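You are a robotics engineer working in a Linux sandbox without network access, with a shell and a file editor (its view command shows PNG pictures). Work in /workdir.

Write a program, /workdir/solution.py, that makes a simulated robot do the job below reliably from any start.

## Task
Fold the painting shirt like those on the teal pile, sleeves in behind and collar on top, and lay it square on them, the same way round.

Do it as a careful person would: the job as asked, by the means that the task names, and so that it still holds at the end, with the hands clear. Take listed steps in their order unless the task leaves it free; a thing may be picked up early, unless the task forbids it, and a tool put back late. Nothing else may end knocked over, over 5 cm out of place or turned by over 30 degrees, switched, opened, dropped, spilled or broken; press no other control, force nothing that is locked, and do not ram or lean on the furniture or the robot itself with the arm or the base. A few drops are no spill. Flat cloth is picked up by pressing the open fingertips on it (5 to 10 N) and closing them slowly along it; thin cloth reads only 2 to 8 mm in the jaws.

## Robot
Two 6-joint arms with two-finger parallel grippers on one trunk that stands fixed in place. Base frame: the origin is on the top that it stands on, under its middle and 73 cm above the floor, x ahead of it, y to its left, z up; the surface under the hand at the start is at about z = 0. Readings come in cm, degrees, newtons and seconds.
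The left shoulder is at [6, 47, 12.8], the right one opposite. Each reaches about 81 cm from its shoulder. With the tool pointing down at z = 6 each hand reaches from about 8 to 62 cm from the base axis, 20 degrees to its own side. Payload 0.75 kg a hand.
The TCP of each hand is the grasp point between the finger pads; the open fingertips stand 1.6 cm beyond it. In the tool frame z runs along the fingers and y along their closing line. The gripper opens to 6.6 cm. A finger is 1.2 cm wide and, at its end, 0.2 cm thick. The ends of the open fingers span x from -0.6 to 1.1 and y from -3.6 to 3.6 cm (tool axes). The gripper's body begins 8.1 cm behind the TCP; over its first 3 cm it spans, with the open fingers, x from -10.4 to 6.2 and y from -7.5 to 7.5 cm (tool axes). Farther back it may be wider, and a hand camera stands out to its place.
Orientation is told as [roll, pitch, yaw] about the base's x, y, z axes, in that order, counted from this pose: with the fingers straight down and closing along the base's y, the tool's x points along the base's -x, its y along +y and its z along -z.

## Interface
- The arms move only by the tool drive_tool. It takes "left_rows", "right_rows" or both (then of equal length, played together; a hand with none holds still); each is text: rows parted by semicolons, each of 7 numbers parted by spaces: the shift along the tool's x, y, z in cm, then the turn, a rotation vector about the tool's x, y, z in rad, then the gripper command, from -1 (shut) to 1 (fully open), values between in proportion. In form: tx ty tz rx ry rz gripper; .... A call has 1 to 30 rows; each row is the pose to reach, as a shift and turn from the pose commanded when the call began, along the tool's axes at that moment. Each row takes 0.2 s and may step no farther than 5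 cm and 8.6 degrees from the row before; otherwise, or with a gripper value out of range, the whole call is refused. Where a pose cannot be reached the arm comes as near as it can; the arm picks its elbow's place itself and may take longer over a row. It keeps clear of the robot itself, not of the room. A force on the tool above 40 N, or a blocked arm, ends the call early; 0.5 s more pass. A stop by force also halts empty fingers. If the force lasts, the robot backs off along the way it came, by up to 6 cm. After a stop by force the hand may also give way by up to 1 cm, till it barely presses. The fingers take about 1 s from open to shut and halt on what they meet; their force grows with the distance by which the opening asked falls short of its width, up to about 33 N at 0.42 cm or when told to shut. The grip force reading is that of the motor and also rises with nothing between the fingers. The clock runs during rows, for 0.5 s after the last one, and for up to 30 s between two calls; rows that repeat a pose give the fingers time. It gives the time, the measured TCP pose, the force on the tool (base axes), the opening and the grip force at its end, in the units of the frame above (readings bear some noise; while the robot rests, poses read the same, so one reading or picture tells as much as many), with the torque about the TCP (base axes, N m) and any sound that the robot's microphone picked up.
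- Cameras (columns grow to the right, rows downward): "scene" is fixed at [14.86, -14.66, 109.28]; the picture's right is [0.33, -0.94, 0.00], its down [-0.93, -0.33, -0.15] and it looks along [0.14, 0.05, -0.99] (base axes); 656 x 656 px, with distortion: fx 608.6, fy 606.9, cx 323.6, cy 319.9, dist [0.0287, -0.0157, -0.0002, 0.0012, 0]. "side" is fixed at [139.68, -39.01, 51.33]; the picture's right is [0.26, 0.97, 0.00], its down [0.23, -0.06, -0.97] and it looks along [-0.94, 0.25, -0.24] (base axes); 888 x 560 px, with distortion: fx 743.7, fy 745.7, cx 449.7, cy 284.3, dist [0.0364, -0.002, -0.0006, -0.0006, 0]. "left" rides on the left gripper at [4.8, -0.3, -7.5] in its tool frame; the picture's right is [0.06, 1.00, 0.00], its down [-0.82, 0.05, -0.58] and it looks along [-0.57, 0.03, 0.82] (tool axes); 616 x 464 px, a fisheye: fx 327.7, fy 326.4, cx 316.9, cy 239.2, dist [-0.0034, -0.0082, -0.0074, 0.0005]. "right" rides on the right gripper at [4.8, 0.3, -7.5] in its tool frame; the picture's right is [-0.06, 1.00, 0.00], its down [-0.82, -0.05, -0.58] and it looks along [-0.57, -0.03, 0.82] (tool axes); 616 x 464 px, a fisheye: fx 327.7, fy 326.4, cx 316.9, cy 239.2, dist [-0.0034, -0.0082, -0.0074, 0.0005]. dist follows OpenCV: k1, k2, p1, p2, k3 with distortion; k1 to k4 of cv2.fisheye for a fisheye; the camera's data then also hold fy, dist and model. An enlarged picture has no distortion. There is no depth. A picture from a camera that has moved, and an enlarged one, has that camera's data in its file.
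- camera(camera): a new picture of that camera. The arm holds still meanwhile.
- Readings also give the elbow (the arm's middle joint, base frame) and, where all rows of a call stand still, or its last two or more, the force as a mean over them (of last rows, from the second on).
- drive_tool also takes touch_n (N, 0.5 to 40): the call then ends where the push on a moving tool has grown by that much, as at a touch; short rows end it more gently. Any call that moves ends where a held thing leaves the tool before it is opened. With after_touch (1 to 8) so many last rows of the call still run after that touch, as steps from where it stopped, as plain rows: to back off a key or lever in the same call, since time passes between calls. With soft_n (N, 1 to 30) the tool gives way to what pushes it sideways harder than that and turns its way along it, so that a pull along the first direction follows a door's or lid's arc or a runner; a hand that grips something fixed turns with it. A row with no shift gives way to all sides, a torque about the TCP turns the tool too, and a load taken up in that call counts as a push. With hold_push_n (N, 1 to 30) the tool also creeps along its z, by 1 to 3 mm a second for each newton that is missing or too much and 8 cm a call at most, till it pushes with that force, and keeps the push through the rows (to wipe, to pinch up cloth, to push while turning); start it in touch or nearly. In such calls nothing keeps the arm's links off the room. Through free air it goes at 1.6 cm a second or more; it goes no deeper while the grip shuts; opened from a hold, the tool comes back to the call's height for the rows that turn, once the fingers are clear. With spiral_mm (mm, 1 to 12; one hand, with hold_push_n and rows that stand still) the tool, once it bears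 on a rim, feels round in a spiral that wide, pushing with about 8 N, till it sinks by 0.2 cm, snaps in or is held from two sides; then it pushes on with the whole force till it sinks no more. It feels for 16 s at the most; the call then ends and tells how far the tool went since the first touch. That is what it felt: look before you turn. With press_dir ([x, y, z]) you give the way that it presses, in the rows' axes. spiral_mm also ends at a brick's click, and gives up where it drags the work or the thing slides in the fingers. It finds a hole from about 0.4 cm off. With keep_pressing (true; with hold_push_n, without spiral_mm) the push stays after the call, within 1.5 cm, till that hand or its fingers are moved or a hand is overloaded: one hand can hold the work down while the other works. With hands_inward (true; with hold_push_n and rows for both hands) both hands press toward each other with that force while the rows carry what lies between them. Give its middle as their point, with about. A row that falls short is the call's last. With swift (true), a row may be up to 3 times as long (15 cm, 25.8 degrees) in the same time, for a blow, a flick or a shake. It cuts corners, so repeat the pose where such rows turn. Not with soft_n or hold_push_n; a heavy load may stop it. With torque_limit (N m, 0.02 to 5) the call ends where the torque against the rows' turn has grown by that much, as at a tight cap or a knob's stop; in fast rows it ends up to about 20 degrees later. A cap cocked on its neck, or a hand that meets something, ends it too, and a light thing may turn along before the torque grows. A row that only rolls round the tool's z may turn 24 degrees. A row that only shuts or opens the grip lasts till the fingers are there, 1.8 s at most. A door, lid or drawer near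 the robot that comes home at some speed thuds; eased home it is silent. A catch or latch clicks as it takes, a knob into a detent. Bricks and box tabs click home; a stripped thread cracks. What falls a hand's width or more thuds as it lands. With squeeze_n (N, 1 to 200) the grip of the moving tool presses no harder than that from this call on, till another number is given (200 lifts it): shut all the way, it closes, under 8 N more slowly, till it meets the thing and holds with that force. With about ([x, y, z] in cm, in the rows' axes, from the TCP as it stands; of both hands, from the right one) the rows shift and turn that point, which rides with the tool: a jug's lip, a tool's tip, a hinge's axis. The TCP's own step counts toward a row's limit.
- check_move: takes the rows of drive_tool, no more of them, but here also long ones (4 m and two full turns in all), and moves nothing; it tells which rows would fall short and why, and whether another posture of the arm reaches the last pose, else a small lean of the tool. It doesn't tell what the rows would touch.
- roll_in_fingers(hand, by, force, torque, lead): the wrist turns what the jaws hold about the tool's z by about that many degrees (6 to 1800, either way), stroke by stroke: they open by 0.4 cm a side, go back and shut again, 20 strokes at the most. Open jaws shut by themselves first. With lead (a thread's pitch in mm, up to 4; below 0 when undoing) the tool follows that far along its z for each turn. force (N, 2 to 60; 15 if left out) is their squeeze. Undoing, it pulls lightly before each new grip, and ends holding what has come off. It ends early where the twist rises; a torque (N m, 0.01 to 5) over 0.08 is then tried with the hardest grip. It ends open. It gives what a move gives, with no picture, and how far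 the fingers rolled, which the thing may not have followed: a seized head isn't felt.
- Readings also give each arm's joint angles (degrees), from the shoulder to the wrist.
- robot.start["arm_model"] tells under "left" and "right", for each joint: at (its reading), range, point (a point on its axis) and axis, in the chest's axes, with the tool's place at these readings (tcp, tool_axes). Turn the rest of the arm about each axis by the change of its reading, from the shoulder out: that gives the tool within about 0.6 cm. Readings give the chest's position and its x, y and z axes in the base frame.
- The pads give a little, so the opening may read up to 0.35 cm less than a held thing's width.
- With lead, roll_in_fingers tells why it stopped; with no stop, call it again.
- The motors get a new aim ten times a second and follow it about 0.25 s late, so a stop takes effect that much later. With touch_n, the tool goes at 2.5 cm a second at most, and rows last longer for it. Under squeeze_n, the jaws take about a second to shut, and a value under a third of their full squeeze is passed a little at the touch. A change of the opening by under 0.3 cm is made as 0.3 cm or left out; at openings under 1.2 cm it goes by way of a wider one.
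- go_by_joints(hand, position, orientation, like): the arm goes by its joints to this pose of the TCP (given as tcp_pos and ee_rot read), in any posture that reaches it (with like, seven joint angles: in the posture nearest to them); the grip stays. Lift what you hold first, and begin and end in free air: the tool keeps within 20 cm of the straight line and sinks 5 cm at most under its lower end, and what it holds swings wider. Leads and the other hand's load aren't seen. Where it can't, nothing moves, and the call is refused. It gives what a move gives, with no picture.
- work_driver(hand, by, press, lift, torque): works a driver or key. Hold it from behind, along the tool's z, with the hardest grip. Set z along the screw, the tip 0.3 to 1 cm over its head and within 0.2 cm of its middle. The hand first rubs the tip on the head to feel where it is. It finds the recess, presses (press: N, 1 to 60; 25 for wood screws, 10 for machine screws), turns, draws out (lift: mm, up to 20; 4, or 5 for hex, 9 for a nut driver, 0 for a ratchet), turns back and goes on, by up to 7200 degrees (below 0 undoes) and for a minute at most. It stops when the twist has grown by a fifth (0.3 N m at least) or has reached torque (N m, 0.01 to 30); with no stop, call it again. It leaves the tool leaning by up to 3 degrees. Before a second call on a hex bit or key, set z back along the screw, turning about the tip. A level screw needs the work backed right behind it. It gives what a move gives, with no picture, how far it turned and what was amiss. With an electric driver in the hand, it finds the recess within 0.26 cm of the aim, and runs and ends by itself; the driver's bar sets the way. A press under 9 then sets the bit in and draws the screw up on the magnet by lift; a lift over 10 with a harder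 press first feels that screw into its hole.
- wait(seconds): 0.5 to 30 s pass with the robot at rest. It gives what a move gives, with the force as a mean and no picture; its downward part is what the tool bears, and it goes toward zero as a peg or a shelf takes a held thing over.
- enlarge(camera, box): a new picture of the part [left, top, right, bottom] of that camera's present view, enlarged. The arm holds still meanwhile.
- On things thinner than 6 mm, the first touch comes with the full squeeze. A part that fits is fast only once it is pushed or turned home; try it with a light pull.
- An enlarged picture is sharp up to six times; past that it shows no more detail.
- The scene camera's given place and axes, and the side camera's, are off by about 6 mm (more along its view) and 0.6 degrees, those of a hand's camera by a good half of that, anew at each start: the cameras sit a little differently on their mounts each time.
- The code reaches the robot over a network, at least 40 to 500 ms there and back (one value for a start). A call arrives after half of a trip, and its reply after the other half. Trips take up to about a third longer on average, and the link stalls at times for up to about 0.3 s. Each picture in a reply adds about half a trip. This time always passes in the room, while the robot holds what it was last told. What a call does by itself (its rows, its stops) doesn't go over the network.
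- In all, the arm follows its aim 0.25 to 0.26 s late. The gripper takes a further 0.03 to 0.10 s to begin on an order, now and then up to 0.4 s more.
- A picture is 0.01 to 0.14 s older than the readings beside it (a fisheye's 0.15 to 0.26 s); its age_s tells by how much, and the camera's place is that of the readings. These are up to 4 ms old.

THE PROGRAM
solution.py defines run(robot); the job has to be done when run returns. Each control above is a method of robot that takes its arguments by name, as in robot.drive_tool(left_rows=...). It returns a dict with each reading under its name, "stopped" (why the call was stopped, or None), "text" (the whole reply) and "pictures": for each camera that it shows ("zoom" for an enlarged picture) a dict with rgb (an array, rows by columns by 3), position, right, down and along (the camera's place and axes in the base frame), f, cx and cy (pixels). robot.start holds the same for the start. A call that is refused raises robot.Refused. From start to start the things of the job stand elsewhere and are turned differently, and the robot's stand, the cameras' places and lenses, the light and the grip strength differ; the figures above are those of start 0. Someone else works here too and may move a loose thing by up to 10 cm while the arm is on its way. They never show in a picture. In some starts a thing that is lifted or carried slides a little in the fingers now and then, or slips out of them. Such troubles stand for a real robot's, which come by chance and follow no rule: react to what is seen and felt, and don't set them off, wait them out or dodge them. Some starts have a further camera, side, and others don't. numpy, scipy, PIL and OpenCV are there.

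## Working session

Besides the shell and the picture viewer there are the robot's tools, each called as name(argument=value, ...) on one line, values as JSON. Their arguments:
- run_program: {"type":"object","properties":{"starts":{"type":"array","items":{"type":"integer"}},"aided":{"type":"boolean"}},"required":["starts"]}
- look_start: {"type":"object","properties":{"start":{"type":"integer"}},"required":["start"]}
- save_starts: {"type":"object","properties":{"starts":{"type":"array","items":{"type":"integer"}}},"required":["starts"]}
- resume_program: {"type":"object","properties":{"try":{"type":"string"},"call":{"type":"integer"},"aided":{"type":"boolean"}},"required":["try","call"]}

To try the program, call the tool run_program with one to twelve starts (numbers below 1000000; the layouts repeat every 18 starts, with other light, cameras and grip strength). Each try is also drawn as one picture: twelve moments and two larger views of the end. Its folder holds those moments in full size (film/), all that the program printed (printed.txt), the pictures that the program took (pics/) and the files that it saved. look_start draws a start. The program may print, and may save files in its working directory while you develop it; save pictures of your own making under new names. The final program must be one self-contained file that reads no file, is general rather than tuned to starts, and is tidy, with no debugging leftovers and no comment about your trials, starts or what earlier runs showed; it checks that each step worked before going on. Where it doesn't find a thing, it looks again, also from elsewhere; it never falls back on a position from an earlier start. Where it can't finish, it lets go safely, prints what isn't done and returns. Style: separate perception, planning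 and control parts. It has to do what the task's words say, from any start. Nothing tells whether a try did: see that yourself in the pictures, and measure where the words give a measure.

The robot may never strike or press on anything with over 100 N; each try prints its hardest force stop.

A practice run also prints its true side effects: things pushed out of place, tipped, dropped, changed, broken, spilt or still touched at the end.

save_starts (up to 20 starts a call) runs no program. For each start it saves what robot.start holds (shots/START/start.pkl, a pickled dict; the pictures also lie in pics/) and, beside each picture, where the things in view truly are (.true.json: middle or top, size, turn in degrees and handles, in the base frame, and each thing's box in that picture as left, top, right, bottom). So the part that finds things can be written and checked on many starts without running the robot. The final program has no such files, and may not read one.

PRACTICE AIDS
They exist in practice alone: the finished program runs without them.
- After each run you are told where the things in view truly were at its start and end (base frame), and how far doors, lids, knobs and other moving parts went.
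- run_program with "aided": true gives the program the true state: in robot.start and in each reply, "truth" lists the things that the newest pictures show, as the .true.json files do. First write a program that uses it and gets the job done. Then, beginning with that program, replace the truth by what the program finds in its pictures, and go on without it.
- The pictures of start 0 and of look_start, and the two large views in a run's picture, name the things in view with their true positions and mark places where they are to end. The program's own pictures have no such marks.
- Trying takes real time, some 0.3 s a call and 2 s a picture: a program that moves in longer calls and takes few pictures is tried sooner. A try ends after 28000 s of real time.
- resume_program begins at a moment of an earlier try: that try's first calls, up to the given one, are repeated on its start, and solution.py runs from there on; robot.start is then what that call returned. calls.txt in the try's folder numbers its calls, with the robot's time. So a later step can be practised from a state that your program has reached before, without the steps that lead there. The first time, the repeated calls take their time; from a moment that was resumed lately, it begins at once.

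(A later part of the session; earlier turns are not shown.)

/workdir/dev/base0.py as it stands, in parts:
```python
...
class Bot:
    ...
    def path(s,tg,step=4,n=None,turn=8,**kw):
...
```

run_program(starts=[0,1,2,3,4,5,6,7,8,9,10,11], aided=true)

```text
start 0: the program ran to its end; ended at 377 s after 187 calls; force stops 1, the hardest at 40 N; side effects: smock pile was pushed out of place; smock pile was pushed out of place; smock pile is still touched; smock pile is still touched; smock is still touched; smock pile does not stay where it was left; picture: runs/047_start0/film.png
truly, at the start (base frame, cm): teal painting shirt middle [31.2, 23.9, 3.2], its own corners (two of the hem, then the upper outer ends) [[23.6, 21.7, 0.1], [30.5, 24.1, 0.1], [38.2, 15.3, 0.1], [24.2, 30.2, 0.1]], the middle of its top edge [39.9, 23.5, 0.5], 20% lying open; folded teal shirt middle [34.0, 47.7, 3.1], turned 104.0 degrees; folded teal shirt middle [33.0, 46.5, 1.0], turned 101.0 degrees
truly, at the end (base frame, cm): teal painting shirt middle [36.5, 47.1, 7.1], its own corners (two of the hem, then the upper outer ends) [[34.8, 34.5, 12.5], [20.6, 48.0, 7.1], [33.9, 50.4, 8.9], [38.1, 47.0, 6.4]], the middle of its top edge [32.4, 41.6, 11.7], 24% lying open; folded teal shirt middle [33.4, 43.5, 7.7], turned 116.0 degrees; folded teal shirt middle [28.1, 42.9, 1.0], turned 107.0 degrees
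EXC Setback('stopped in row 11 (left hand): the force on the tool passed its limit at 40 N (the readings are from after the stop); the commanded pose is now the measured one')

start 1: the program ran to its end; ended at 351 s after 194 calls; force stops 0; side effects: none; picture: runs/047_start1/film.png
truly, at the start (base frame, cm): teal painting shirt middle [30.0, 26.1, 3.2], its own corners (two of the hem, then the upper outer ends) [[22.1, 25.6, 0.1], [29.3, 26.5, 0.1], [35.0, 16.3, 0.1], [24.4, 33.8, 0.1]], the middle of its top edge [38.4, 23.9, 0.5], 20% lying open; folded teal shirt middle [30.8, 48.1, 3.1], turned 82.0 degrees; folded teal shirt middle [29.8, 48.5, 1.0], turned 79.0 degrees
truly, at the end (base frame, cm): teal painting shirt middle [31.1, 51.0, 5.3], its own corners (two of the hem, then the upper outer ends) [[20.9, 53.5, 5.0], [25.6, 62.0, 0.2], [32.7, 57.8, 4.8], [35.1, 48.0, 4.7]], the middle of its top edge [21.5, 53.9, 5.4], 27% lying open; folded teal shirt middle [31.8, 47.3, 3.1], turned 80.0 degrees; folded teal shirt middle [31.4, 48.4, 1.0], turned 81.0 degrees

start 2: the program ran to its end; ended at 290 s after 162 calls; force stops 0; side effects: none; picture: runs/047_start2/film.png
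truly, at the start (base frame, cm): teal painting shirt middle [16.0, 6.2, 3.2], its own corners (two of the hem, then the upper outer ends) [[8.3, 4.5, 0.1], [15.3, 6.4, 0.1], [22.5, -2.8, 0.1], [9.4, 12.9, 0.1]], the middle of its top edge [24.7, 5.3, 0.5], 20% lying open; folded teal shirt middle [31.0, 43.1, 3.1], turned 78.0 degrees; folded teal shirt middle [30.0, 43.3, 1.0], turned 75.0 degrees
truly, at the end (base frame, cm): teal painting shirt middle [27.6, 5.8, 0.9], its own corners (two of the hem, then the upper outer ends) [[44.8, 18.8, 1.6], [48.9, -1.7, 0.5], [14.8, 7.6, 1.8], [17.7, 1.0, 2.8]], the middle of its top edge [9.1, 3.8, 0.2], 47% lying open; folded teal shirt middle [30.0, 43.3, 1.0], turned 75.0 degrees; folded teal shirt middle [31.0, 43.1, 3.1], turned 78.0 degrees
EXC Setback('the jaws take no cloth')

start 3: the program ran to its end; ended at 275 s after 154 calls; force stops 0; side effects: none; picture: runs/047_start3/film.png
truly, at the start (base frame, cm): teal painting shirt middle [25.5, 18.0, 3.2], its own corners (two of the hem, then the upper outer ends) [[17.6, 19.1, 0.1], [24.9, 18.4, 0.1], [28.4, 7.3, 0.1], [21.6, 26.6, 0.1]], the middle of its top edge [33.2, 14.1, 0.5], 21% lying open; folded teal shirt middle [39.3, 34.9, 3.1], turned 84.0 degrees; folded teal shirt middle [38.3, 35.2, 1.0], turned 81.0 degrees
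truly, at the end (base frame, cm): teal painting shirt middle [28.2, 5.5, 0.5], its own corners (two of the hem, then the upper outer ends) [[48.6, 21.7, 1.5], [50.3, -9.0, 0.4], [14.0, -11.1, 0.3], [18.5, 5.7, 1.5]], the middle of its top edge [8.7, 7.7, 0.2], 78% lying open; folded teal shirt middle [38.3, 35.2, 1.0], turned 81.0 degrees; folded teal shirt middle [39.3, 34.9, 3.1], turned 84.0 degrees
EXC Setback('the jaws take no cloth')

start 4: the program ran to its end; ended at 451 s after 267 calls; force stops 0; side effects: none; picture: runs/047_start4/film.png
truly, at the start (base frame, cm): teal painting shirt middle [21.5, 17.4, 3.2], its own corners (two of the hem, then the upper outer ends) [[13.6, 17.7, 0.1], [20.9, 17.8, 0.1], [25.4, 7.1, 0.1], [16.8, 25.6, 0.1]], the middle of its top edge [29.6, 14.3, 0.5], 20% lying open; folded teal shirt middle [31.0, 38.4, 3.1], turned 88.0 degrees; folded teal shirt middle [30.0, 38.3, 1.0], turned 85.0 degrees
truly, at the end (base frame, cm): teal painting shirt middle [30.5, 39.2, 5.5], its own corners (two of the hem, then the upper outer ends) [[18.7, 30.9, 3.1], [24.2, 44.0, 5.2], [27.3, 43.4, 5.3], [27.4, 41.6, 4.7]], the middle of its top edge [20.8, 42.3, 4.4], 27% lying open; folded teal shirt middle [32.9, 36.7, 3.1], turned 84.0 degrees; folded teal shirt middle [30.9, 37.6, 1.0], turned 84.0 degrees
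Spreading anew: the jaws took too little cloth
Spreading anew: stopped in row 4 (right hand): the held thing left the tool; the commanded pose is now the measured one

start 5: the program ran to its end; ended at 223 s after 109 calls; force stops 1, the hardest at 40 N; side effects: smock is still touched; picture: runs/047_start5/film.png
truly, at the start (base frame, cm): teal painting shirt middle [32.0, 9.0, 3.2], its own corners (two of the hem, then the upper outer ends) [[24.1, 8.9, 0.1], [31.4, 9.4, 0.1], [36.6, -1.0, 0.1], [26.8, 16.9, 0.1]], the middle of its top edge [40.3, 6.4, 0.5], 20% lying open; folded teal shirt middle [28.5, 34.7, 3.1], turned 80.0 degrees; folded teal shirt middle [27.5, 35.0, 1.0], turned 77.0 degrees
truly, at the end (base frame, cm): teal painting shirt middle [27.4, 4.1, 0.9], its own corners (two of the hem, then the upper outer ends) [[49.3, 9.1, 1.6], [49.7, -4.5, 1.3], [16.1, 4.4, 4.8], [14.9, 1.7, 1.2]], the middle of its top edge [8.3, 2.2, 0.2], 53% lying open; folded teal shirt middle [27.5, 35.0, 1.0], turned 77.0 degrees; folded teal shirt middle [28.5, 34.7, 3.1], turned 80.0 degrees
EXC Setback('stopped in row 19 (right hand): the force on the tool passed its limit at 40 N (the readings are from after the stop) (hand on the other arm); the commanded pose is now the measured one')

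start 6: the program ran to its end; ended at 302 s after 163 calls; force stops 0; side effects: smock is still touched; picture: runs/047_start6/film.png
truly, at the start (base frame, cm): teal painting shirt middle [27.3, 27.1, 3.2], its own corners (two of the hem, then the upper outer ends) [[19.9, 29.9, 0.1], [26.9, 27.7, 0.1], [27.9, 16.1, 0.1], [25.4, 36.4, 0.1]], the middle of its top edge [34.1, 21.7, 0.5], 20% lying open; folded teal shirt middle [41.0, 52.1, 3.1], turned 99.0 degrees; folded teal shirt middle [39.9, 51.0, 1.0], turned 96.0 degrees
truly, at the end (base frame, cm): teal painting shirt middle [27.7, 3.7, 1.3], its own corners (two of the hem, then the upper outer ends) [[48.6, 13.6, 1.2], [47.1, -5.8, 0.2], [15.8, 2.3, 9.7], [17.1, 0.7, 1.9]], the middle of its top edge [8.2, 4.0, 0.2], 51% lying open
EXC Setback('the way is out of reach')

start 7: the program ran to its end; ended at 466 s after 279 calls; force stops 0; side effects: none; picture: runs/047_start7/film.png
truly, at the start (base frame, cm): teal painting shirt middle [34.7, 10.2, 3.2], its own corners (two of the hem, then the upper outer ends) [[27.2, 13.0, 0.1], [34.2, 10.8, 0.1], [35.2, -0.8, 0.1], [32.8, 19.5, 0.1]], the middle of its top edge [41.4, 4.7, 0.5], 20% lying open; folded teal shirt middle [32.5, 35.8, 3.1], turned 82.0 degrees; folded teal shirt middle [31.5, 36.2, 1.0], turned 79.0 degrees
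truly, at the end (base frame, cm): teal painting shirt middle [31.5, 33.8, 5.3], its own corners (two of the hem, then the upper outer ends) [[18.2, 27.3, 1.9], [19.1, 42.8, 1.9], [34.7, 37.8, 4.7], [33.1, 24.9, 3.5]], the middle of its top edge [22.7, 32.6, 5.2], 31% lying open; folded teal shirt middle [33.7, 35.3, 3.1], turned 99.0 degrees; folded teal shirt middle [33.0, 33.9, 1.0], turned 98.0 degrees
Spreading anew: stopped in row 10 (right hand): the held thing left the tool; the commanded pose is now the measured one

start 8: the program ran to its end; ended at 307 s after 181 calls; force stops 0; side effects: none; picture: runs/047_start8/film.png
truly, at the start (base frame, cm): teal painting shirt middle [22.6, 19.9, 3.2], its own corners (two of the hem, then the upper outer ends) [[14.7, 19.4, 0.1], [21.9, 20.3, 0.1], [27.7, 10.2, 0.1], [17.0, 27.5, 0.1]], the middle of its top edge [31.0, 17.8, 0.5], 20% lying open; folded teal shirt middle [38.3, 40.7, 3.1], turned 94.0 degrees; folded teal shirt middle [37.1, 40.1, 1.0], turned 91.0 degrees
truly, at the end (base frame, cm): teal painting shirt middle [38.2, 40.1, 5.5], its own corners (two of the hem, then the upper outer ends) [[28.4, 28.4, 4.5], [29.2, 47.7, 2.7], [34.5, 39.5, 5.2], [41.8, 38.3, 5.1]], the middle of its top edge [28.1, 39.9, 7.3], 27% lying open; folded teal shirt middle [40.4, 38.8, 3.1], turned 108.0 degrees; folded teal shirt middle [39.3, 39.1, 1.0], turned 110.0 degrees

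start 9: the program ran to its end; ended at 200 s after 105 calls; force stops 0; side effects: none; picture: runs/047_start9/film.png
truly, at the start (base frame, cm): teal painting shirt middle [27.6, 25.2, 3.2], its own corners (two of the hem, then the upper outer ends) [[19.8, 23.6, 0.1], [26.8, 25.4, 0.1], [33.9, 16.1, 0.1], [21.0, 32.0, 0.1]], the middle of its top edge [36.2, 24.1, 0.5], 20% lying open; folded teal shirt middle [38.9, 50.9, 3.1], turned 66.0 degrees; folded teal shirt middle [38.0, 50.5, 1.0], turned 63.0 degrees
truly, at the end (base frame, cm): teal painting shirt middle [24.7, -32.1, 1.0], its own corners (two of the hem, then the upper outer ends) [[48.1, -37.4, 0.8], [27.2, -58.4, 0.8], [7.4, -37.5, 0.1], [22.4, -17.0, 0.1]], the middle of its top edge [17.2, -16.4, 0.2], 74% lying open; folded teal shirt middle [38.9, 50.9, 3.1], turned 66.0 degrees; folded teal shirt middle [38.0, 50.5, 1.0], turned 63.0 degrees
Spreading anew: stopped in row 11 (right hand): the held thing left the tool; the commanded pose is now the measured one
Spreading anew: the right hand can't reach [  6.6 -34.7   0. ]
EXC Setback("the shirt doesn't lie open")

start 10: the program ran to its end; ended at 398 s after 212 calls; force stops 0; side effects: none; picture: runs/047_start10/film.png
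truly, at the start (base frame, cm): teal painting shirt middle [19.6, 10.9, 3.2], its own corners (two of the hem, then the upper outer ends) [[12.2, 13.8, 0.1], [19.1, 11.5, 0.1], [19.9, -0.1, 0.1], [17.8, 20.2, 0.1]], the middle of its top edge [26.2, 5.4, 0.5], 21% lying open; folded teal shirt middle [32.5, 46.0, 3.1], turned 92.0 degrees; folded teal shirt middle [31.5, 45.6, 1.0], turned 89.0 degrees
truly, at the end (base frame, cm): teal painting shirt middle [27.5, 45.3, 5.2], its own corners (two of the hem, then the upper outer ends) [[20.7, 32.9, 0.5], [16.6, 56.1, 0.9], [23.1, 49.0, 4.7], [32.2, 42.4, 4.7]], the middle of its top edge [18.0, 44.9, 3.5], 28% lying open; folded teal shirt middle [31.5, 45.4, 3.1], turned 98.0 degrees; folded teal shirt middle [30.5, 45.0, 1.0], turned 97.0 degrees

start 11: the program ran to its end; ended at 398 s after 197 calls; force stops 0; side effects: none; picture: runs/047_start11/film.png
truly, at the start (base frame, cm): teal painting shirt middle [23.2, 17.7, 3.2], its own corners (two of the hem, then the upper outer ends) [[15.4, 19.3, 0.1], [22.7, 18.2, 0.1], [25.5, 6.9, 0.1], [19.8, 26.6, 0.1]], the middle of its top edge [30.8, 13.4, 0.5], 20% lying open; folded teal shirt middle [32.1, 39.4, 3.1], turned 110.0 degrees; folded teal shirt middle [31.2, 38.5, 1.0], turned 107.0 degrees
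truly, at the end (base frame, cm): teal painting shirt middle [27.5, 6.1, 0.6], its own corners (two of the hem, then the upper outer ends) [[48.0, 19.5, 0.9], [50.9, -3.1, 0.5], [15.9, -11.9, 0.3], [17.2, 4.5, 1.7]], the middle of its top edge [7.6, 6.5, 0.2], 71% lying open; folded teal shirt middle [31.2, 38.5, 1.0], turned 107.0 degrees; folded teal shirt middle [32.1, 39.4, 3.1], turned 110.0 degrees
Spreading anew: the jaws took too little cloth
EXC Setback('the jaws take no cloth')
```

```bash
cd /workdir; cat > dev/lg.sh <<'E'
#!/bin/bash
# lg.sh RUN from-pattern starts...
r=$1; p=$2; shift; shift
for s in "$@"; do echo "### $s"; sed -n "/$p/,\$p" /workdir/runs/${r}_start$s/log.txt | grep -v "drive #\|calib\|wrist shift\|^look\|^  File\|^    \|^Traceback\|^$" | sed 's/ real [0-9]*//' | cut -c1-${W:-170}; done
E
chmod +x dev/lg.sh; C=6 S=0.5 B=0,58,-28,34 python3 dev/b.py 047 fold_in_half 0
```

```text
(no output)
```

View /workdir/dev/m1.png

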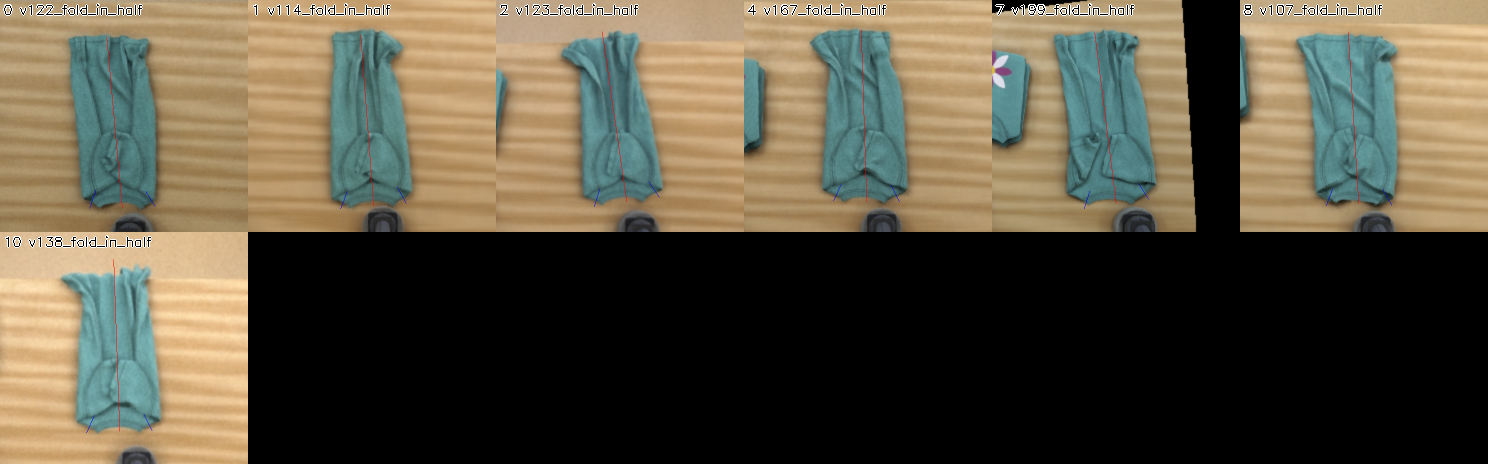

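```bash
cd /workdir; dev/lg.sh 047 "== fold_side" 0 1 8 10
```

```text
### 0
== fold_side #60 t128
FIT [6.8,1.4,1.8] cuffs [[12.6,22.7],[12.1,-23.7]]
== slide_shirt #61 t128
FIT [6.1,-8.8,0.3] cuffs [[10.0,24.4],[12.4,-23.4]]
  shift [-0.25,-1.0]
  shift [0.75,-0.75]
  pinched l[16.3,13.1,0.4] want[16.2,13.5] o0.22 r[44.6,5.5,0.5] want[44.3,5.2] o0.24
== fold_side #84 t180
FIT [7.1,-4.7,-0.3] cuffs [[3.6,9.7],[11.5,-23.5]]
SIDE off the line 0.70 askew 1.93 uneven 0.25 [9.8,9.6,8.9,8.2,6.7,6.1,6.4] [17.1,22.6,20.6,15.8,15.8,15.7,15.5]
== slide_shirt #87 t184
FIT [5.0,10.1,-8.6] cuffs [[3.2,9.7],[11.1,-23.5]]
SIDE off the line 0.56 askew 0.26 uneven 0.26 [10.1,10.1,10.2,10.4,11.0,10.7,10.8] [17.3,23.0,20.8,15.6,15.7,15.8,15.7]
== slide_shirt #96 t203
FIT [4.5,10.4,-5.4] cuffs [[3.4,9.7],[10.9,-23.4]]
SIDE off the line 0.90 askew 1.35 uneven 0.30 [10.0,9.9,10.3,10.8,11.9,12.7,12.8] [17.7,23.2,20.6,15.7,15.7,15.9,15.3]
  shift [0.5,-1.0]
  shift [-0.0,-1.0]
  pinched r[13.7,-11.9,-0.1] want[13.7,-11.8] o0.22 l[41.3,-6.5,0.8] want[41.4,-6.3] o0.28
== fold_in_half #119 t250
STRIP [6.0,3.3,5.2] width 0.18 bulge 0.36 dent 0.38 length 0.13 [9.7,9.7,9.4,9.6,9.6,9.8,9.2] [8.9,9.3,9.9,10.2,9.7,9.3,10.0]
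  shift [-0.25,-1.5]
  shift [0.25,-1.5]
  pinched l[10.2,9.6,1.3] want[10.2,9.9] o0.28 r[10.0,-2.4,0.5] want[10.1,-2.6] o0.50
== dock_pile #135 t281
PACKET [41.3,5.1,-169.0] [20.6,21.7] length 1.04 width 1.25 sticking out 0.77 hollow 0.87 off the middle 0.55
stack [34.0,47.7,15.0] true ['[33.0,46.5,11.0]', '[34.0,47.7,14.0]']
pushes w-90 s-6 l12 t55 c-4.6 ->[41.0,38.0,70.0]
stack [40.5,38.5,58.5] true ['[40.1,38.0,53.0]', '[40.4,38.3,57.0]']
pushes w-180 s2 l4 t11 c-4.4 ->[39.0,35.0,70.0]
stack [38.9,35.5,64.4] true ['[38.6,35.0,58.0]', '[38.7,35.3,63.0]']
== lay_on_pile #151 t310
PACKET [41.3,5.1,-169.1] [20.7,21.6] length 1.01 width 1.25 sticking out 0.77 hollow 0.86 off the middle 0.55
  shift [-0.25,-0.25]
  pinched l[33.8,3.6,0.5] want[33.7,3.6] o0.58
peek grip [-20.0,0.1] REL mid[-27.5,0.0] hem[[-37.4,-7.0],[-35.6,14.4]] cuffs[[-27.4,4.0],[-25.7,-1.3]] neck[-38.3,-0.6] top4.0
peek grip [7.7,0.2] REL mid[-1.5,1.9] hem[[-13.5,-1.4],[-9.4,14.6]] cuffs[[-0.9,5.4],[0.4,0.4]] neck[-11.8,4.1] top7.7
laid REL mid[-1.6,2.0] hem[[-13.5,-1.4],[-9.3,14.7]] cuffs[[-0.9,5.4],[0.3,0.5]] neck[-11.8,4.1] top7.7
== return_pile #173 t350
stack [35.6,34.2,55.1] true ['[38.6,35.0,58.0]', '[38.7,35.3,63.0]']
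pushes w90 s-13 l14 t-49 c6.9 ->[32.8,47.7,15.0]
stack [33.4,48.5,-35.4] true ['[31.1,46.4,11.0]', '[32.2,47.1,17.0]']
pushes w-90 s0 l5 t12 c-3.1 ->[33.0,40.5,-14.2] | w90 s-8 l7 t29 c-3.8 ->[34.0,47.7,15.0]
<run_path>.Setback: stopped in row 11 (left hand): the force on the tool passed its limit at 40 N (the readings are from after the stop); the commanded pose is now the me
END #187
### 1
== fold_side #61 t117
FIT [7.6,1.0,-0.5] cuffs [[12.3,22.5],[10.7,-25.1]]
== slide_shirt #62 t117
FIT [6.1,-9.0,0.3] cuffs [[10.2,24.4],[10.8,-24.7]]
  shift [-1.75,-0.0]
  shift [-1.0,-1.75]
  pinched l[16.5,13.0,0.4] want[16.4,13.3] o0.21 r[44.6,5.5,0.2] want[44.3,5.0] o0.27
== fold_side #85 t160
FIT [7.1,-5.3,2.1] cuffs [[3.2,9.6],[9.7,-24.1]]
SIDE off the line 0.59 askew 1.60 uneven 0.40 [9.7,9.5,8.8,8.3,7.8,6.4,6.4] [17.3,24.2,20.7,15.6,15.9,15.8,15.6]
== slide_shirt #88 t164
FIT [5.3,9.1,-3.6] cuffs [[3.2,10.3],[9.6,-24.2]]
SIDE off the line 0.01 askew 0.88 uneven 0.14 [10.3,10.1,9.5,9.4,9.0,8.4,8.5] [17.7,24.4,20.8,15.6,15.8,15.6,15.5]
  shift [-1.25,-1.5]
  shift [-2.5,0.25]
  pinched r[13.7,-13.3,0.1] want[13.7,-13.5] o0.24 l[42.6,-6.8,0.4] want[42.7,-6.3] o0.27
== fold_in_half #111 t212
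STRIP [6.3,2.5,4.2] width 0.30 bulge 0.60 dent 0.81 length 0.30 [10.0,9.9,9.5,9.0,8.6,7.6,7.2] [10.0,9.8,9.3,9.2,8.4,6.9,9.7]
  shift [-1.0,-0.25]
  shift [-0.5,-0.5]
  pinched l[9.9,8.6,1.4] want[9.9,9.0] o0.27 r[11.1,-3.3,0.8] want[11.1,-3.4] o0.24
== dock_pile #127 t242
PACKET [41.8,4.8,-172.5] [20.3,19.4] length 1.17 width 0.22 sticking out 0.79 hollow 0.46 off the middle 0.32
stack [31.9,48.2,-7.0] true ['[29.8,48.5,-11.0]', '[30.8,48.1,-8.0]']
pushes w-90 s0 l13 t31 c-3.1 ->[33.8,35.5,24.2] | w0 s-9 l9 t46 c-4.5 ->[41.0,41.0,70.0]
stack [32.7,35.7,22.1] true ['[30.5,35.4,20.0]', '[31.5,35.6,21.0]']
pushes w0 s-13 l10 t48 c-3.6 ->[41.0,41.0,70.0]
stack [41.2,42.2,55.4] true ['[39.7,41.5,54.0]', '[39.9,41.9,54.0]']
pushes w-180 s0 l5 t15 c-3.8 ->[39.0,38.0,70.0]
stack [39.0,39.1,61.8] true ['[37.8,38.6,60.0]', '[37.6,38.8,61.0]']
pushes w-90 s-5 l2 t8 c-3.7 ->[41.0,38.0,70.0]
stack [41.2,37.9,67.7] true ['[39.7,37.5,66.0]', '[39.9,37.6,66.0]']
== lay_on_pile #155 t291
PACKET [41.8,4.8,-172.6] [20.3,19.4] length 1.17 width 0.21 sticking out 0.78 hollow 0.46 off the middle 0.32
  shift [-2.0,0.25]
  pinched l[34.3,3.5,0.4] want[34.2,3.9] o0.33
peek grip [-20.0,0.1] REL mid[-27.5,1.5] hem[[-37.8,2.2],[-33.1,13.8]] cuffs[[-26.8,8.0],[-23.2,-0.5]] neck[-37.9,2.6] top4.2
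peek grip [7.6,0.3] REL mid[-1.2,3.0] hem[[-11.5,4.0],[-8.8,12.8]] cuffs[[-0.9,9.7],[3.6,0.9]] neck[-10.9,4.3] top8.2
laid REL mid[-1.1,3.0] hem[[-11.5,4.0],[-8.8,12.7]] cuffs[[-0.8,9.9],[3.4,0.9]] neck[-10.8,4.3] top8.2
== return_pile #177 t323
stack [38.5,38.6,57.3] true ['[39.8,37.6,66.0]', '[40.2,38.0,65.0]']
pushes w90 s11 l15 t-75 c4.6 ->[31.9,48.2,-7.0]
stack [35.2,50.5,-25.0] true ['[33.8,47.5,-13.0]', '[34.5,46.3,-13.0]']
pushes w-180 s0 l3 t8 c-3.2 ->[31.9,48.2,-7.0]
stack [32.0,51.5,-20.3] true ['[31.4,48.4,-9.0]', '[31.8,47.3,-10.0]']
final REL mid[-1.3,3.5] hem[[-11.8,4.2],[-8.7,13.4]] cuffs[[-0.9,10.5],[3.1,1.3]] neck[-11.3,4.7] top8.1
END #194
### 8
== fold_side #45 t88
FIT [8.6,0.9,0.9] cuffs [[13.6,21.3],[13.2,-23.6]]
== slide_shirt #46 t88
FIT [5.8,-8.7,0.6] cuffs [[10.1,23.2],[14.4,-20.1]]
  shift [0.5,-0.25]
  shift [0.5,0.5]
  pinched l[16.1,12.2,0.1] want[15.9,12.3] o0.31 r[44.1,4.7,1.0] want[43.9,4.5] o0.39
== fold_side #69 t125
FIT [7.0,-5.2,2.7] cuffs [[4.4,9.5],[10.8,-24.5]]
SIDE off the line 0.74 askew 2.22 uneven 0.58 [9.6,9.4,9.1,8.5,7.5,5.0,5.1] [17.7,24.1,21.2,16.0,15.5,15.5,15.5]
== slide_shirt #72 t130
FIT [5.4,9.9,-14.2] cuffs [[3.9,10.4],[10.5,-24.2]]
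SIDE off the line 1.21 askew 1.54 uneven 0.62 [10.5,10.7,10.7,11.0,12.0,13.2,15.0] [16.8,24.2,21.0,15.8,15.8,15.8,15.1]
== slide_shirt #81 t146
FIT [4.8,10.5,-4.1] cuffs [[4.2,9.6],[10.0,-24.4]]
SIDE off the line 1.05 askew 2.41 uneven 0.98 [9.8,9.9,9.8,10.3,11.7,14.1,16.3] [17.5,24.6,21.2,15.8,15.6,15.5,15.5]
  shift [-0.75,0.5]
  shift [-0.25,-0.75]
  pinched r[13.2,-12.2,0.3] want[13.4,-12.4] o0.26 l[42.0,-5.5,0.4] want[42.0,-5.3] o0.29
== fold_in_half #104 t183
STRIP [7.0,4.2,3.6] width 0.73 bulge 0.97 dent 0.35 length 0.23 [10.6,10.3,9.9,10.0,10.2,11.0,12.4] [9.4,10.2,10.6,10.4,10.6,10.1,9.5]
  shift [-0.0,-0.0]
  shift [0.25,-0.25]
  pinched l[10.5,10.4,0.5] want[10.7,10.7] o0.34 r[10.6,-1.6,0.9] want[10.5,-1.8] o0.49
== dock_pile #120 t210
PACKET [42.8,6.7,-167.1] [20.8,22.1] length 0.94 width 1.46 sticking out 1.11 hollow 0.57 off the middle 0.53
stack [38.3,41.0,4.6] true ['[37.1,40.1,1.0]', '[38.3,40.7,4.0]']
pushes w-90 s0 l9 t32 c-4.6 ->[41.4,32.7,37.0] | w90 s-11 l8 t40 c-4.9 ->[36.0,38.0,77.0]
stack [40.9,33.5,31.5] true ['[40.1,33.3,26.0]', '[40.9,33.2,31.0]']
pushes w90 s-11 l11 t53 c-4.2 ->[33.0,41.0,84.0]
stack [32.9,40.5,80.1] true ['[32.2,39.3,75.0]', '[32.8,39.9,80.0]']
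== lay_on_pile #136 t237
PACKET [42.8,6.7,-167.3] [20.8,22.1] length 0.97 width 1.47 sticking out 1.09 hollow 0.56 off the middle 0.54
  shift [-0.0,-0.0]
  pinched l[35.3,5.0,0.4] want[35.2,5.0] o0.52
peek grip [-19.9,0.1] REL mid[-26.9,2.3] hem[[-37.8,-9.9],[-31.2,14.5]] cuffs[[-30.3,3.4],[-24.0,-1.3]] neck[-38.2,4.2] top4.9
peek grip [7.7,0.2] REL mid[-1.7,1.9] hem[[-14.4,-6.7],[-8.9,11.9]] cuffs[[-5.1,2.2],[1.4,-0.8]] neck[-11.2,4.5] top8.8
laid REL mid[-1.7,1.9] hem[[-14.4,-6.7],[-8.8,12.0]] cuffs[[-5.1,2.3],[1.4,-0.8]] neck[-11.2,4.5] top8.7
== return_pile #158 t269
stack [28.8,39.0,67.6] true ['[32.3,39.4,74.0]', '[33.0,40.8,78.0]']
pushes w-180 s0 l9 t-32 c4.6 ->[28.9,32.5,47.7] | w0 s10 l14 t-38 c1.6 ->[39.5,41.0,9.6]
stack [24.2,33.4,38.6] true ['[29.2,33.1,48.0]', '[29.3,33.1,49.0]']
pushes w0 s0 l15 t-36 c3.1 ->[40.8,40.8,15.0] | w-180 s12 l3 t-10 c2.5 ->[38.3,39.8,4.6]
stack [35.5,43.2,10.6] true ['[39.0,40.5,23.0]', '[39.9,40.6,22.0]']
pushes w-90 s0 l3 t-4 c1.5 ->[40.0,37.9,19.4] | w90 s17 l4 t-15 c2.6 ->[38.3,41.0,4.6]
stack [36.1,41.4,5.5] true ['[39.3,39.1,20.0]', '[40.4,38.8,18.0]']
final REL mid[-1.7,1.9] hem[[-14.6,-6.2],[-7.9,11.9]] cuffs[[-5.4,2.5],[1.2,-0.9]] neck[-11.4,4.8] top8.6
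END #181
### 10
== fold_side #62 t126
FIT [7.9,0.7,1.3] cuffs [[12.4,21.3],[14.0,-22.0]]
== slide_shirt #63 t126
FIT [6.1,-8.7,0.5] cuffs [[10.8,23.9],[14.5,-20.9]]
  shift [1.0,-0.5]
  shift [0.75,0.5]
  pinched l[17.2,12.5,0.0] want[16.9,13.2] o0.24 r[44.6,5.8,0.6] want[44.2,5.3] o0.22
== fold_side #86 t172
FIT [8.1,-4.8,0.7] cuffs [[4.4,10.2],[12.8,-22.5]]
SIDE off the line 0.81 askew 2.07 uneven 1.96 [10.4,9.6,8.7,7.9,6.3,4.5,7.2] [16.6,21.2,21.0,16.0,15.9,15.7,0.5]
== slide_shirt #89 t177
FIT [5.6,9.9,-10.1] cuffs [[3.2,10.3],[10.3,-23.9]]
SIDE off the line 0.45 askew 0.28 uneven 1.73 [10.5,10.4,9.9,10.0,9.5,9.0,11.4] [16.5,23.9,21.1,15.9,15.8,15.8,15.5]
== slide_shirt #98 t195
FIT [5.2,10.0,-5.0] cuffs [[3.3,10.3],[9.8,-23.7]]
SIDE off the line 0.59 askew 0.87 uneven 1.73 [10.5,10.2,10.0,10.0,9.5,10.6,12.0] [16.2,23.8,20.8,15.8,15.8,15.7,15.5]
  shift [1.25,-0.25]
  shift [1.25,-1.5]
== let_go #116 t224
== fold_side #118 t227
FIT [5.7,9.7,-3.8] cuffs [[3.6,10.3],[10.0,-22.8]]
SIDE off the line 0.15 askew 0.02 uneven 2.07 [10.4,10.1,9.5,9.4,8.6,8.5,12.2] [15.9,22.9,21.0,15.9,15.7,15.5,15.6]
  shift [1.25,-0.25]
  shift [1.5,-1.75]
  pinched r[14.6,-11.5,0.0] want[14.6,-11.5] o0.34 l[43.2,-6.0,1.1] want[43.0,-5.8] o0.22
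== fold_in_half #135 t265
STRIP [8.0,4.0,2.0] width 0.02 bulge 1.79 dent 0.62 length 1.13 [10.7,10.3,9.6,9.3,8.4,8.2,0.0] [10.3,10.2,9.7,9.4,8.6,8.0,8.9]
  shift [0.5,-0.25]
  shift [0.5,-0.5]
  pinched l[12.1,10.1,0.5] want[11.9,10.4] o0.35 r[12.3,-2.0,0.4] want[12.3,-2.1] o0.32
== dock_pile #151 t293
PACKET [42.0,4.7,-170.3] [18.1,20.0] length 2.20 width 0.49 sticking out 2.48 hollow 0.99 off the middle 0.09
stack [31.4,44.7,2.5] true ['[31.5,45.6,-1.0]', '[32.5,46.0,2.0]']
pushes w-90 s0 l11 t26 c-3.1 ->[34.4,34.2,28.9] | w0 s-3 l10 t41 c-4.8 ->[41.0,41.0,70.0]
stack [34.2,34.5,33.7] true ['[34.2,35.6,32.0]', '[35.2,35.6,33.0]']
pushes w0 s-15 l6 t36 c-4.9 ->[39.0,38.0,70.0]
stack [38.9,37.8,55.0] true ['[39.4,38.5,53.0]', '[39.9,39.0,54.0]']
pushes w0 s-5 l4 t15 c-3.9 ->[41.0,41.0,70.0]
stack [40.7,40.3,60.3] true ['[41.5,41.0,59.0]', '[41.8,41.5,59.0]']
pushes w-180 s-12 l3 t10 c-1.9 ->[39.0,38.0,70.0]
stack [38.5,37.2,68.2] true ['[39.2,37.7,67.0]', '[39.5,38.3,68.0]']
== lay_on_pile #179 t343
PACKET [42.0,4.7,-170.3] [18.1,20.0] length 2.19 width 0.49 sticking out 2.49 hollow 1.00 off the middle 0.10
  shift [1.25,-0.0]
  pinched l[35.9,3.3,0.3] want[35.7,3.6] o0.59
peek grip [-19.9,0.1] REL mid[-28.2,-0.2] hem[[-33.6,-15.9],[-38.9,12.3]] cuffs[[-32.2,4.2],[-23.4,-3.3]] neck[-38.1,0.0] top4.4
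peek grip [6.1,0.6] REL mid[-3.9,0.1] hem[[-11.8,-13.7],[-13.2,12.4]] cuffs[[-7.8,4.3],[0.5,-3.3]] neck[-13.3,1.0] top9.0
laid REL mid[-3.9,0.1] hem[[-11.8,-13.7],[-13.2,12.3]] cuffs[[-7.8,4.3],[0.4,-3.3]] neck[-13.3,1.0] top8.9
== return_pile #201 t379
stack [36.2,34.3,63.9] true ['[39.2,37.7,67.0]', '[39.5,38.3,68.0]']
pushes w90 s8 l11 t-66 c6.5 ->[31.4,44.7,2.5]
stack [26.5,44.5,3.5] true ['[30.5,45.0,7.0]', '[31.5,45.4,8.0]']
final REL mid[-4.0,0.5] hem[[-12.4,-10.9],[-13.3,12.7]] cuffs[[-7.8,4.7],[0.3,-3.1]] neck[-13.4,1.4] top8.9
END #212
```

```bash
cd /workdir; python3 - <<'E'
import glob,cv2,numpy as np,os
rows=[]
for s in (0,1,8):
    fs=sorted(f for f in glob.glob('runs/047_start%d/v*.png'%s) if any(k in f for k in('fold_side','slide','fold_in')))[1:6]
    ims=[]
    for f in fs:
        im=cv2.imread(f); H,W=im.shape[:2]; x0,x1,y0,y1=2,54,-22,26
        im=im[int(H-(x1+8)*8):int(H-(x0+8)*8),int(W-(y1+50)*8):int(W-(y0+50)*8)]; im=cv2.resize(im,None,fx=.78,fy=.78,interpolation=cv2.INTER_AREA)
        cv2.putText(im,'%d %s'%(s,os.path.basename(f)[:-4]),(3,14),0,0.45,(0,0,0),1); ims.append(im)
    while len(ims)<5: ims.append(0*ims[0])
    rows.append(np.hstack(ims))
cv2.imwrite('dev/m1.png',np.vstack(rows))
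E
sed -n '/== fold_side #45/,/== slide_shirt #81/p' runs/047_start8/log.txt | grep "drive" | cut -c1-170
```

```text
    drive #49 t94.3 n5  r tip[44.6,-10.7,1.4] err[-0.1,-0.1,-0.1] F[2.0,1.0,2.0] o1.51 l tip[16.2,-6.0,1.4] err[0.0,0.2,-0.1] F[1.0,-2.0,3.0] o1.48 
    drive #50 t96.1 n6 4.0 r tip[44.7,-10.7,0.3] err[-0.1,-0.0,-1.2] F[-0.0,1.0,12.0] o1.51 l tip[16.0,-6.3,1.0] err[-0.2,-0.1,-0.5] F[-1.0,8.0,8.0] o1.46 
    drive #51 t98.3 n8 4.0 r tip[41.8,-20.7,0.4] err[-0.2,0.4,-1.1] F[7.0,8.0,7.0] o1.51 l tip[13.5,-16.2,0.9] err[-0.0,-0.0,-0.6] F[-3.0,15.0,7.0] o1.46 
    drive #52 t99.7 n4  r tip[41.5,-21.3,6.6] err[-0.5,-0.2,-2.9] F[1.0,1.0,-6.0] o1.51 l tip[13.1,-15.9,5.1] err[-0.4,0.2,-4.3] F[-0.0,2.0,-4.0] o1.48 
    drive #58 t110.3 n4  l tip[15.7,14.6,4.8] err[0.0,0.0,0.3] F[1.0,-1.0,4.0] o6.58 r tip[42.8,6.1,4.2] err[-0.0,-0.4,-0.5] F[1.0,2.0,4.0] o6.58 
    drive #61 t111.5 n2  l tip[15.6,14.7,3.1] err[-0.1,0.0,0.1] F[-2.0,-2.0,3.0] o4.58 r tip[42.5,6.0,2.2] err[-0.3,-0.5,-1.0] F[-8.0,-13.0,0.0] o4.60 
    drive #62 t112.5 n2  l tip[15.8,14.5,1.1] err[0.0,-0.1,0.1] F[1.0,-2.0,5.0] o4.58 r tip[42.8,6.5,1.0] err[-0.3,-0.4,-0.2] F[-8.0,-12.0,6.0] o4.60 
    drive #63 t114.1 n5 6.0 l tip[15.8,14.5,0.1] err[0.1,-0.1,-0.9] F[-0.0,-0.0,11.0] o4.55 r tip[43.0,6.7,1.0] err[-0.1,-0.1,-0.2] F[-8.0,-11.0,8.0] o4.60 
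    drive #64 t115.5 n4 6.0 l tip[16.1,12.5,0.1] err[0.1,0.2,-0.9] F[-2.0,9.0,10.0] o0.31 r tip[44.0,5.4,1.1] err[-0.2,0.6,-0.1] F[6.0,14.0,10.0] o0.39 
    drive #65 t117.6 n5  l tip[16.3,17.7,1.4] err[-0.2,0.1,-0.6] F[2.0,-8.0,-2.0] o0.29 r tip[44.5,9.3,1.5] err[0.1,-0.6,-0.4] F[-7.0,-13.0,2.0] o0.26 
    drive #66 t121.4 n16  l tip[16.7,-5.2,1.5] err[0.2,-0.1,0.1] F[1.0,-3.0,4.0] o0.29 r tip[44.1,2.7,1.1] err[-0.4,0.2,-0.6] F[4.0,10.0,8.0] o0.26 
    drive #67 t122.2 n1  l tip[16.6,-5.2,1.3] err[0.3,-0.0,-0.1] F[2.0,-4.0,4.0] o0.29 r tip[44.3,2.6,1.1] err[-0.5,0.2,-0.6] F[3.0,10.0,6.0] o0.26 
    drive #68 t123.5 n2  l tip[16.5,-5.2,1.3] err[0.1,-0.1,-0.1] F[1.0,-1.0,2.0] o2.18 r tip[44.5,2.5,1.1] err[-0.3,0.1,-0.6] F[4.0,10.0,7.0] o2.13 
    drive #69 t125.3 n6  l tip[16.2,-6.8,6.6] err[-0.1,0.3,-2.8] F[-2.0,1.0,-4.0] o2.18 r tip[44.5,0.0,6.4] err[-0.2,-0.3,-3.3] F[0.0,2.0,-6.0] o2.16 
    drive #75 t136.1 n5  l tip[42.8,-0.6,1.1] err[-0.0,0.2,-0.4] F[2.0,-3.0,4.0] o1.51 r tip[14.1,2.1,1.6] err[-0.0,-0.2,0.1] F[2.0,1.0,2.0] o1.46 
    drive #76 t137.9 n6 4.0 l tip[42.8,-0.7,0.5] err[-0.0,0.1,-0.9] F[-1.0,2.0,6.0] o1.51 r tip[14.0,2.3,1.0] err[-0.1,-0.0,-0.5] F[-0.0,-6.0,8.0] o1.43 
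    drive #77 t140.5 n10 4.0 l tip[41.9,11.1,0.5] err[-0.1,-0.6,-1.0] F[6.0,-9.0,9.0] o1.51 r tip[13.5,16.0,1.2] err[-0.0,-0.1,-0.3] F[-3.0,-13.0,5.0] o1.40 
    drive #78 t141.9 n4  l tip[41.5,12.1,6.2] err[-0.5,0.4,-3.3] F[-1.0,1.0,-5.0] o1.48 r tip[13.3,15.8,5.6] err[-0.2,-0.3,-3.9] F[-0.0,-1.0,-4.0] o1.46 
```

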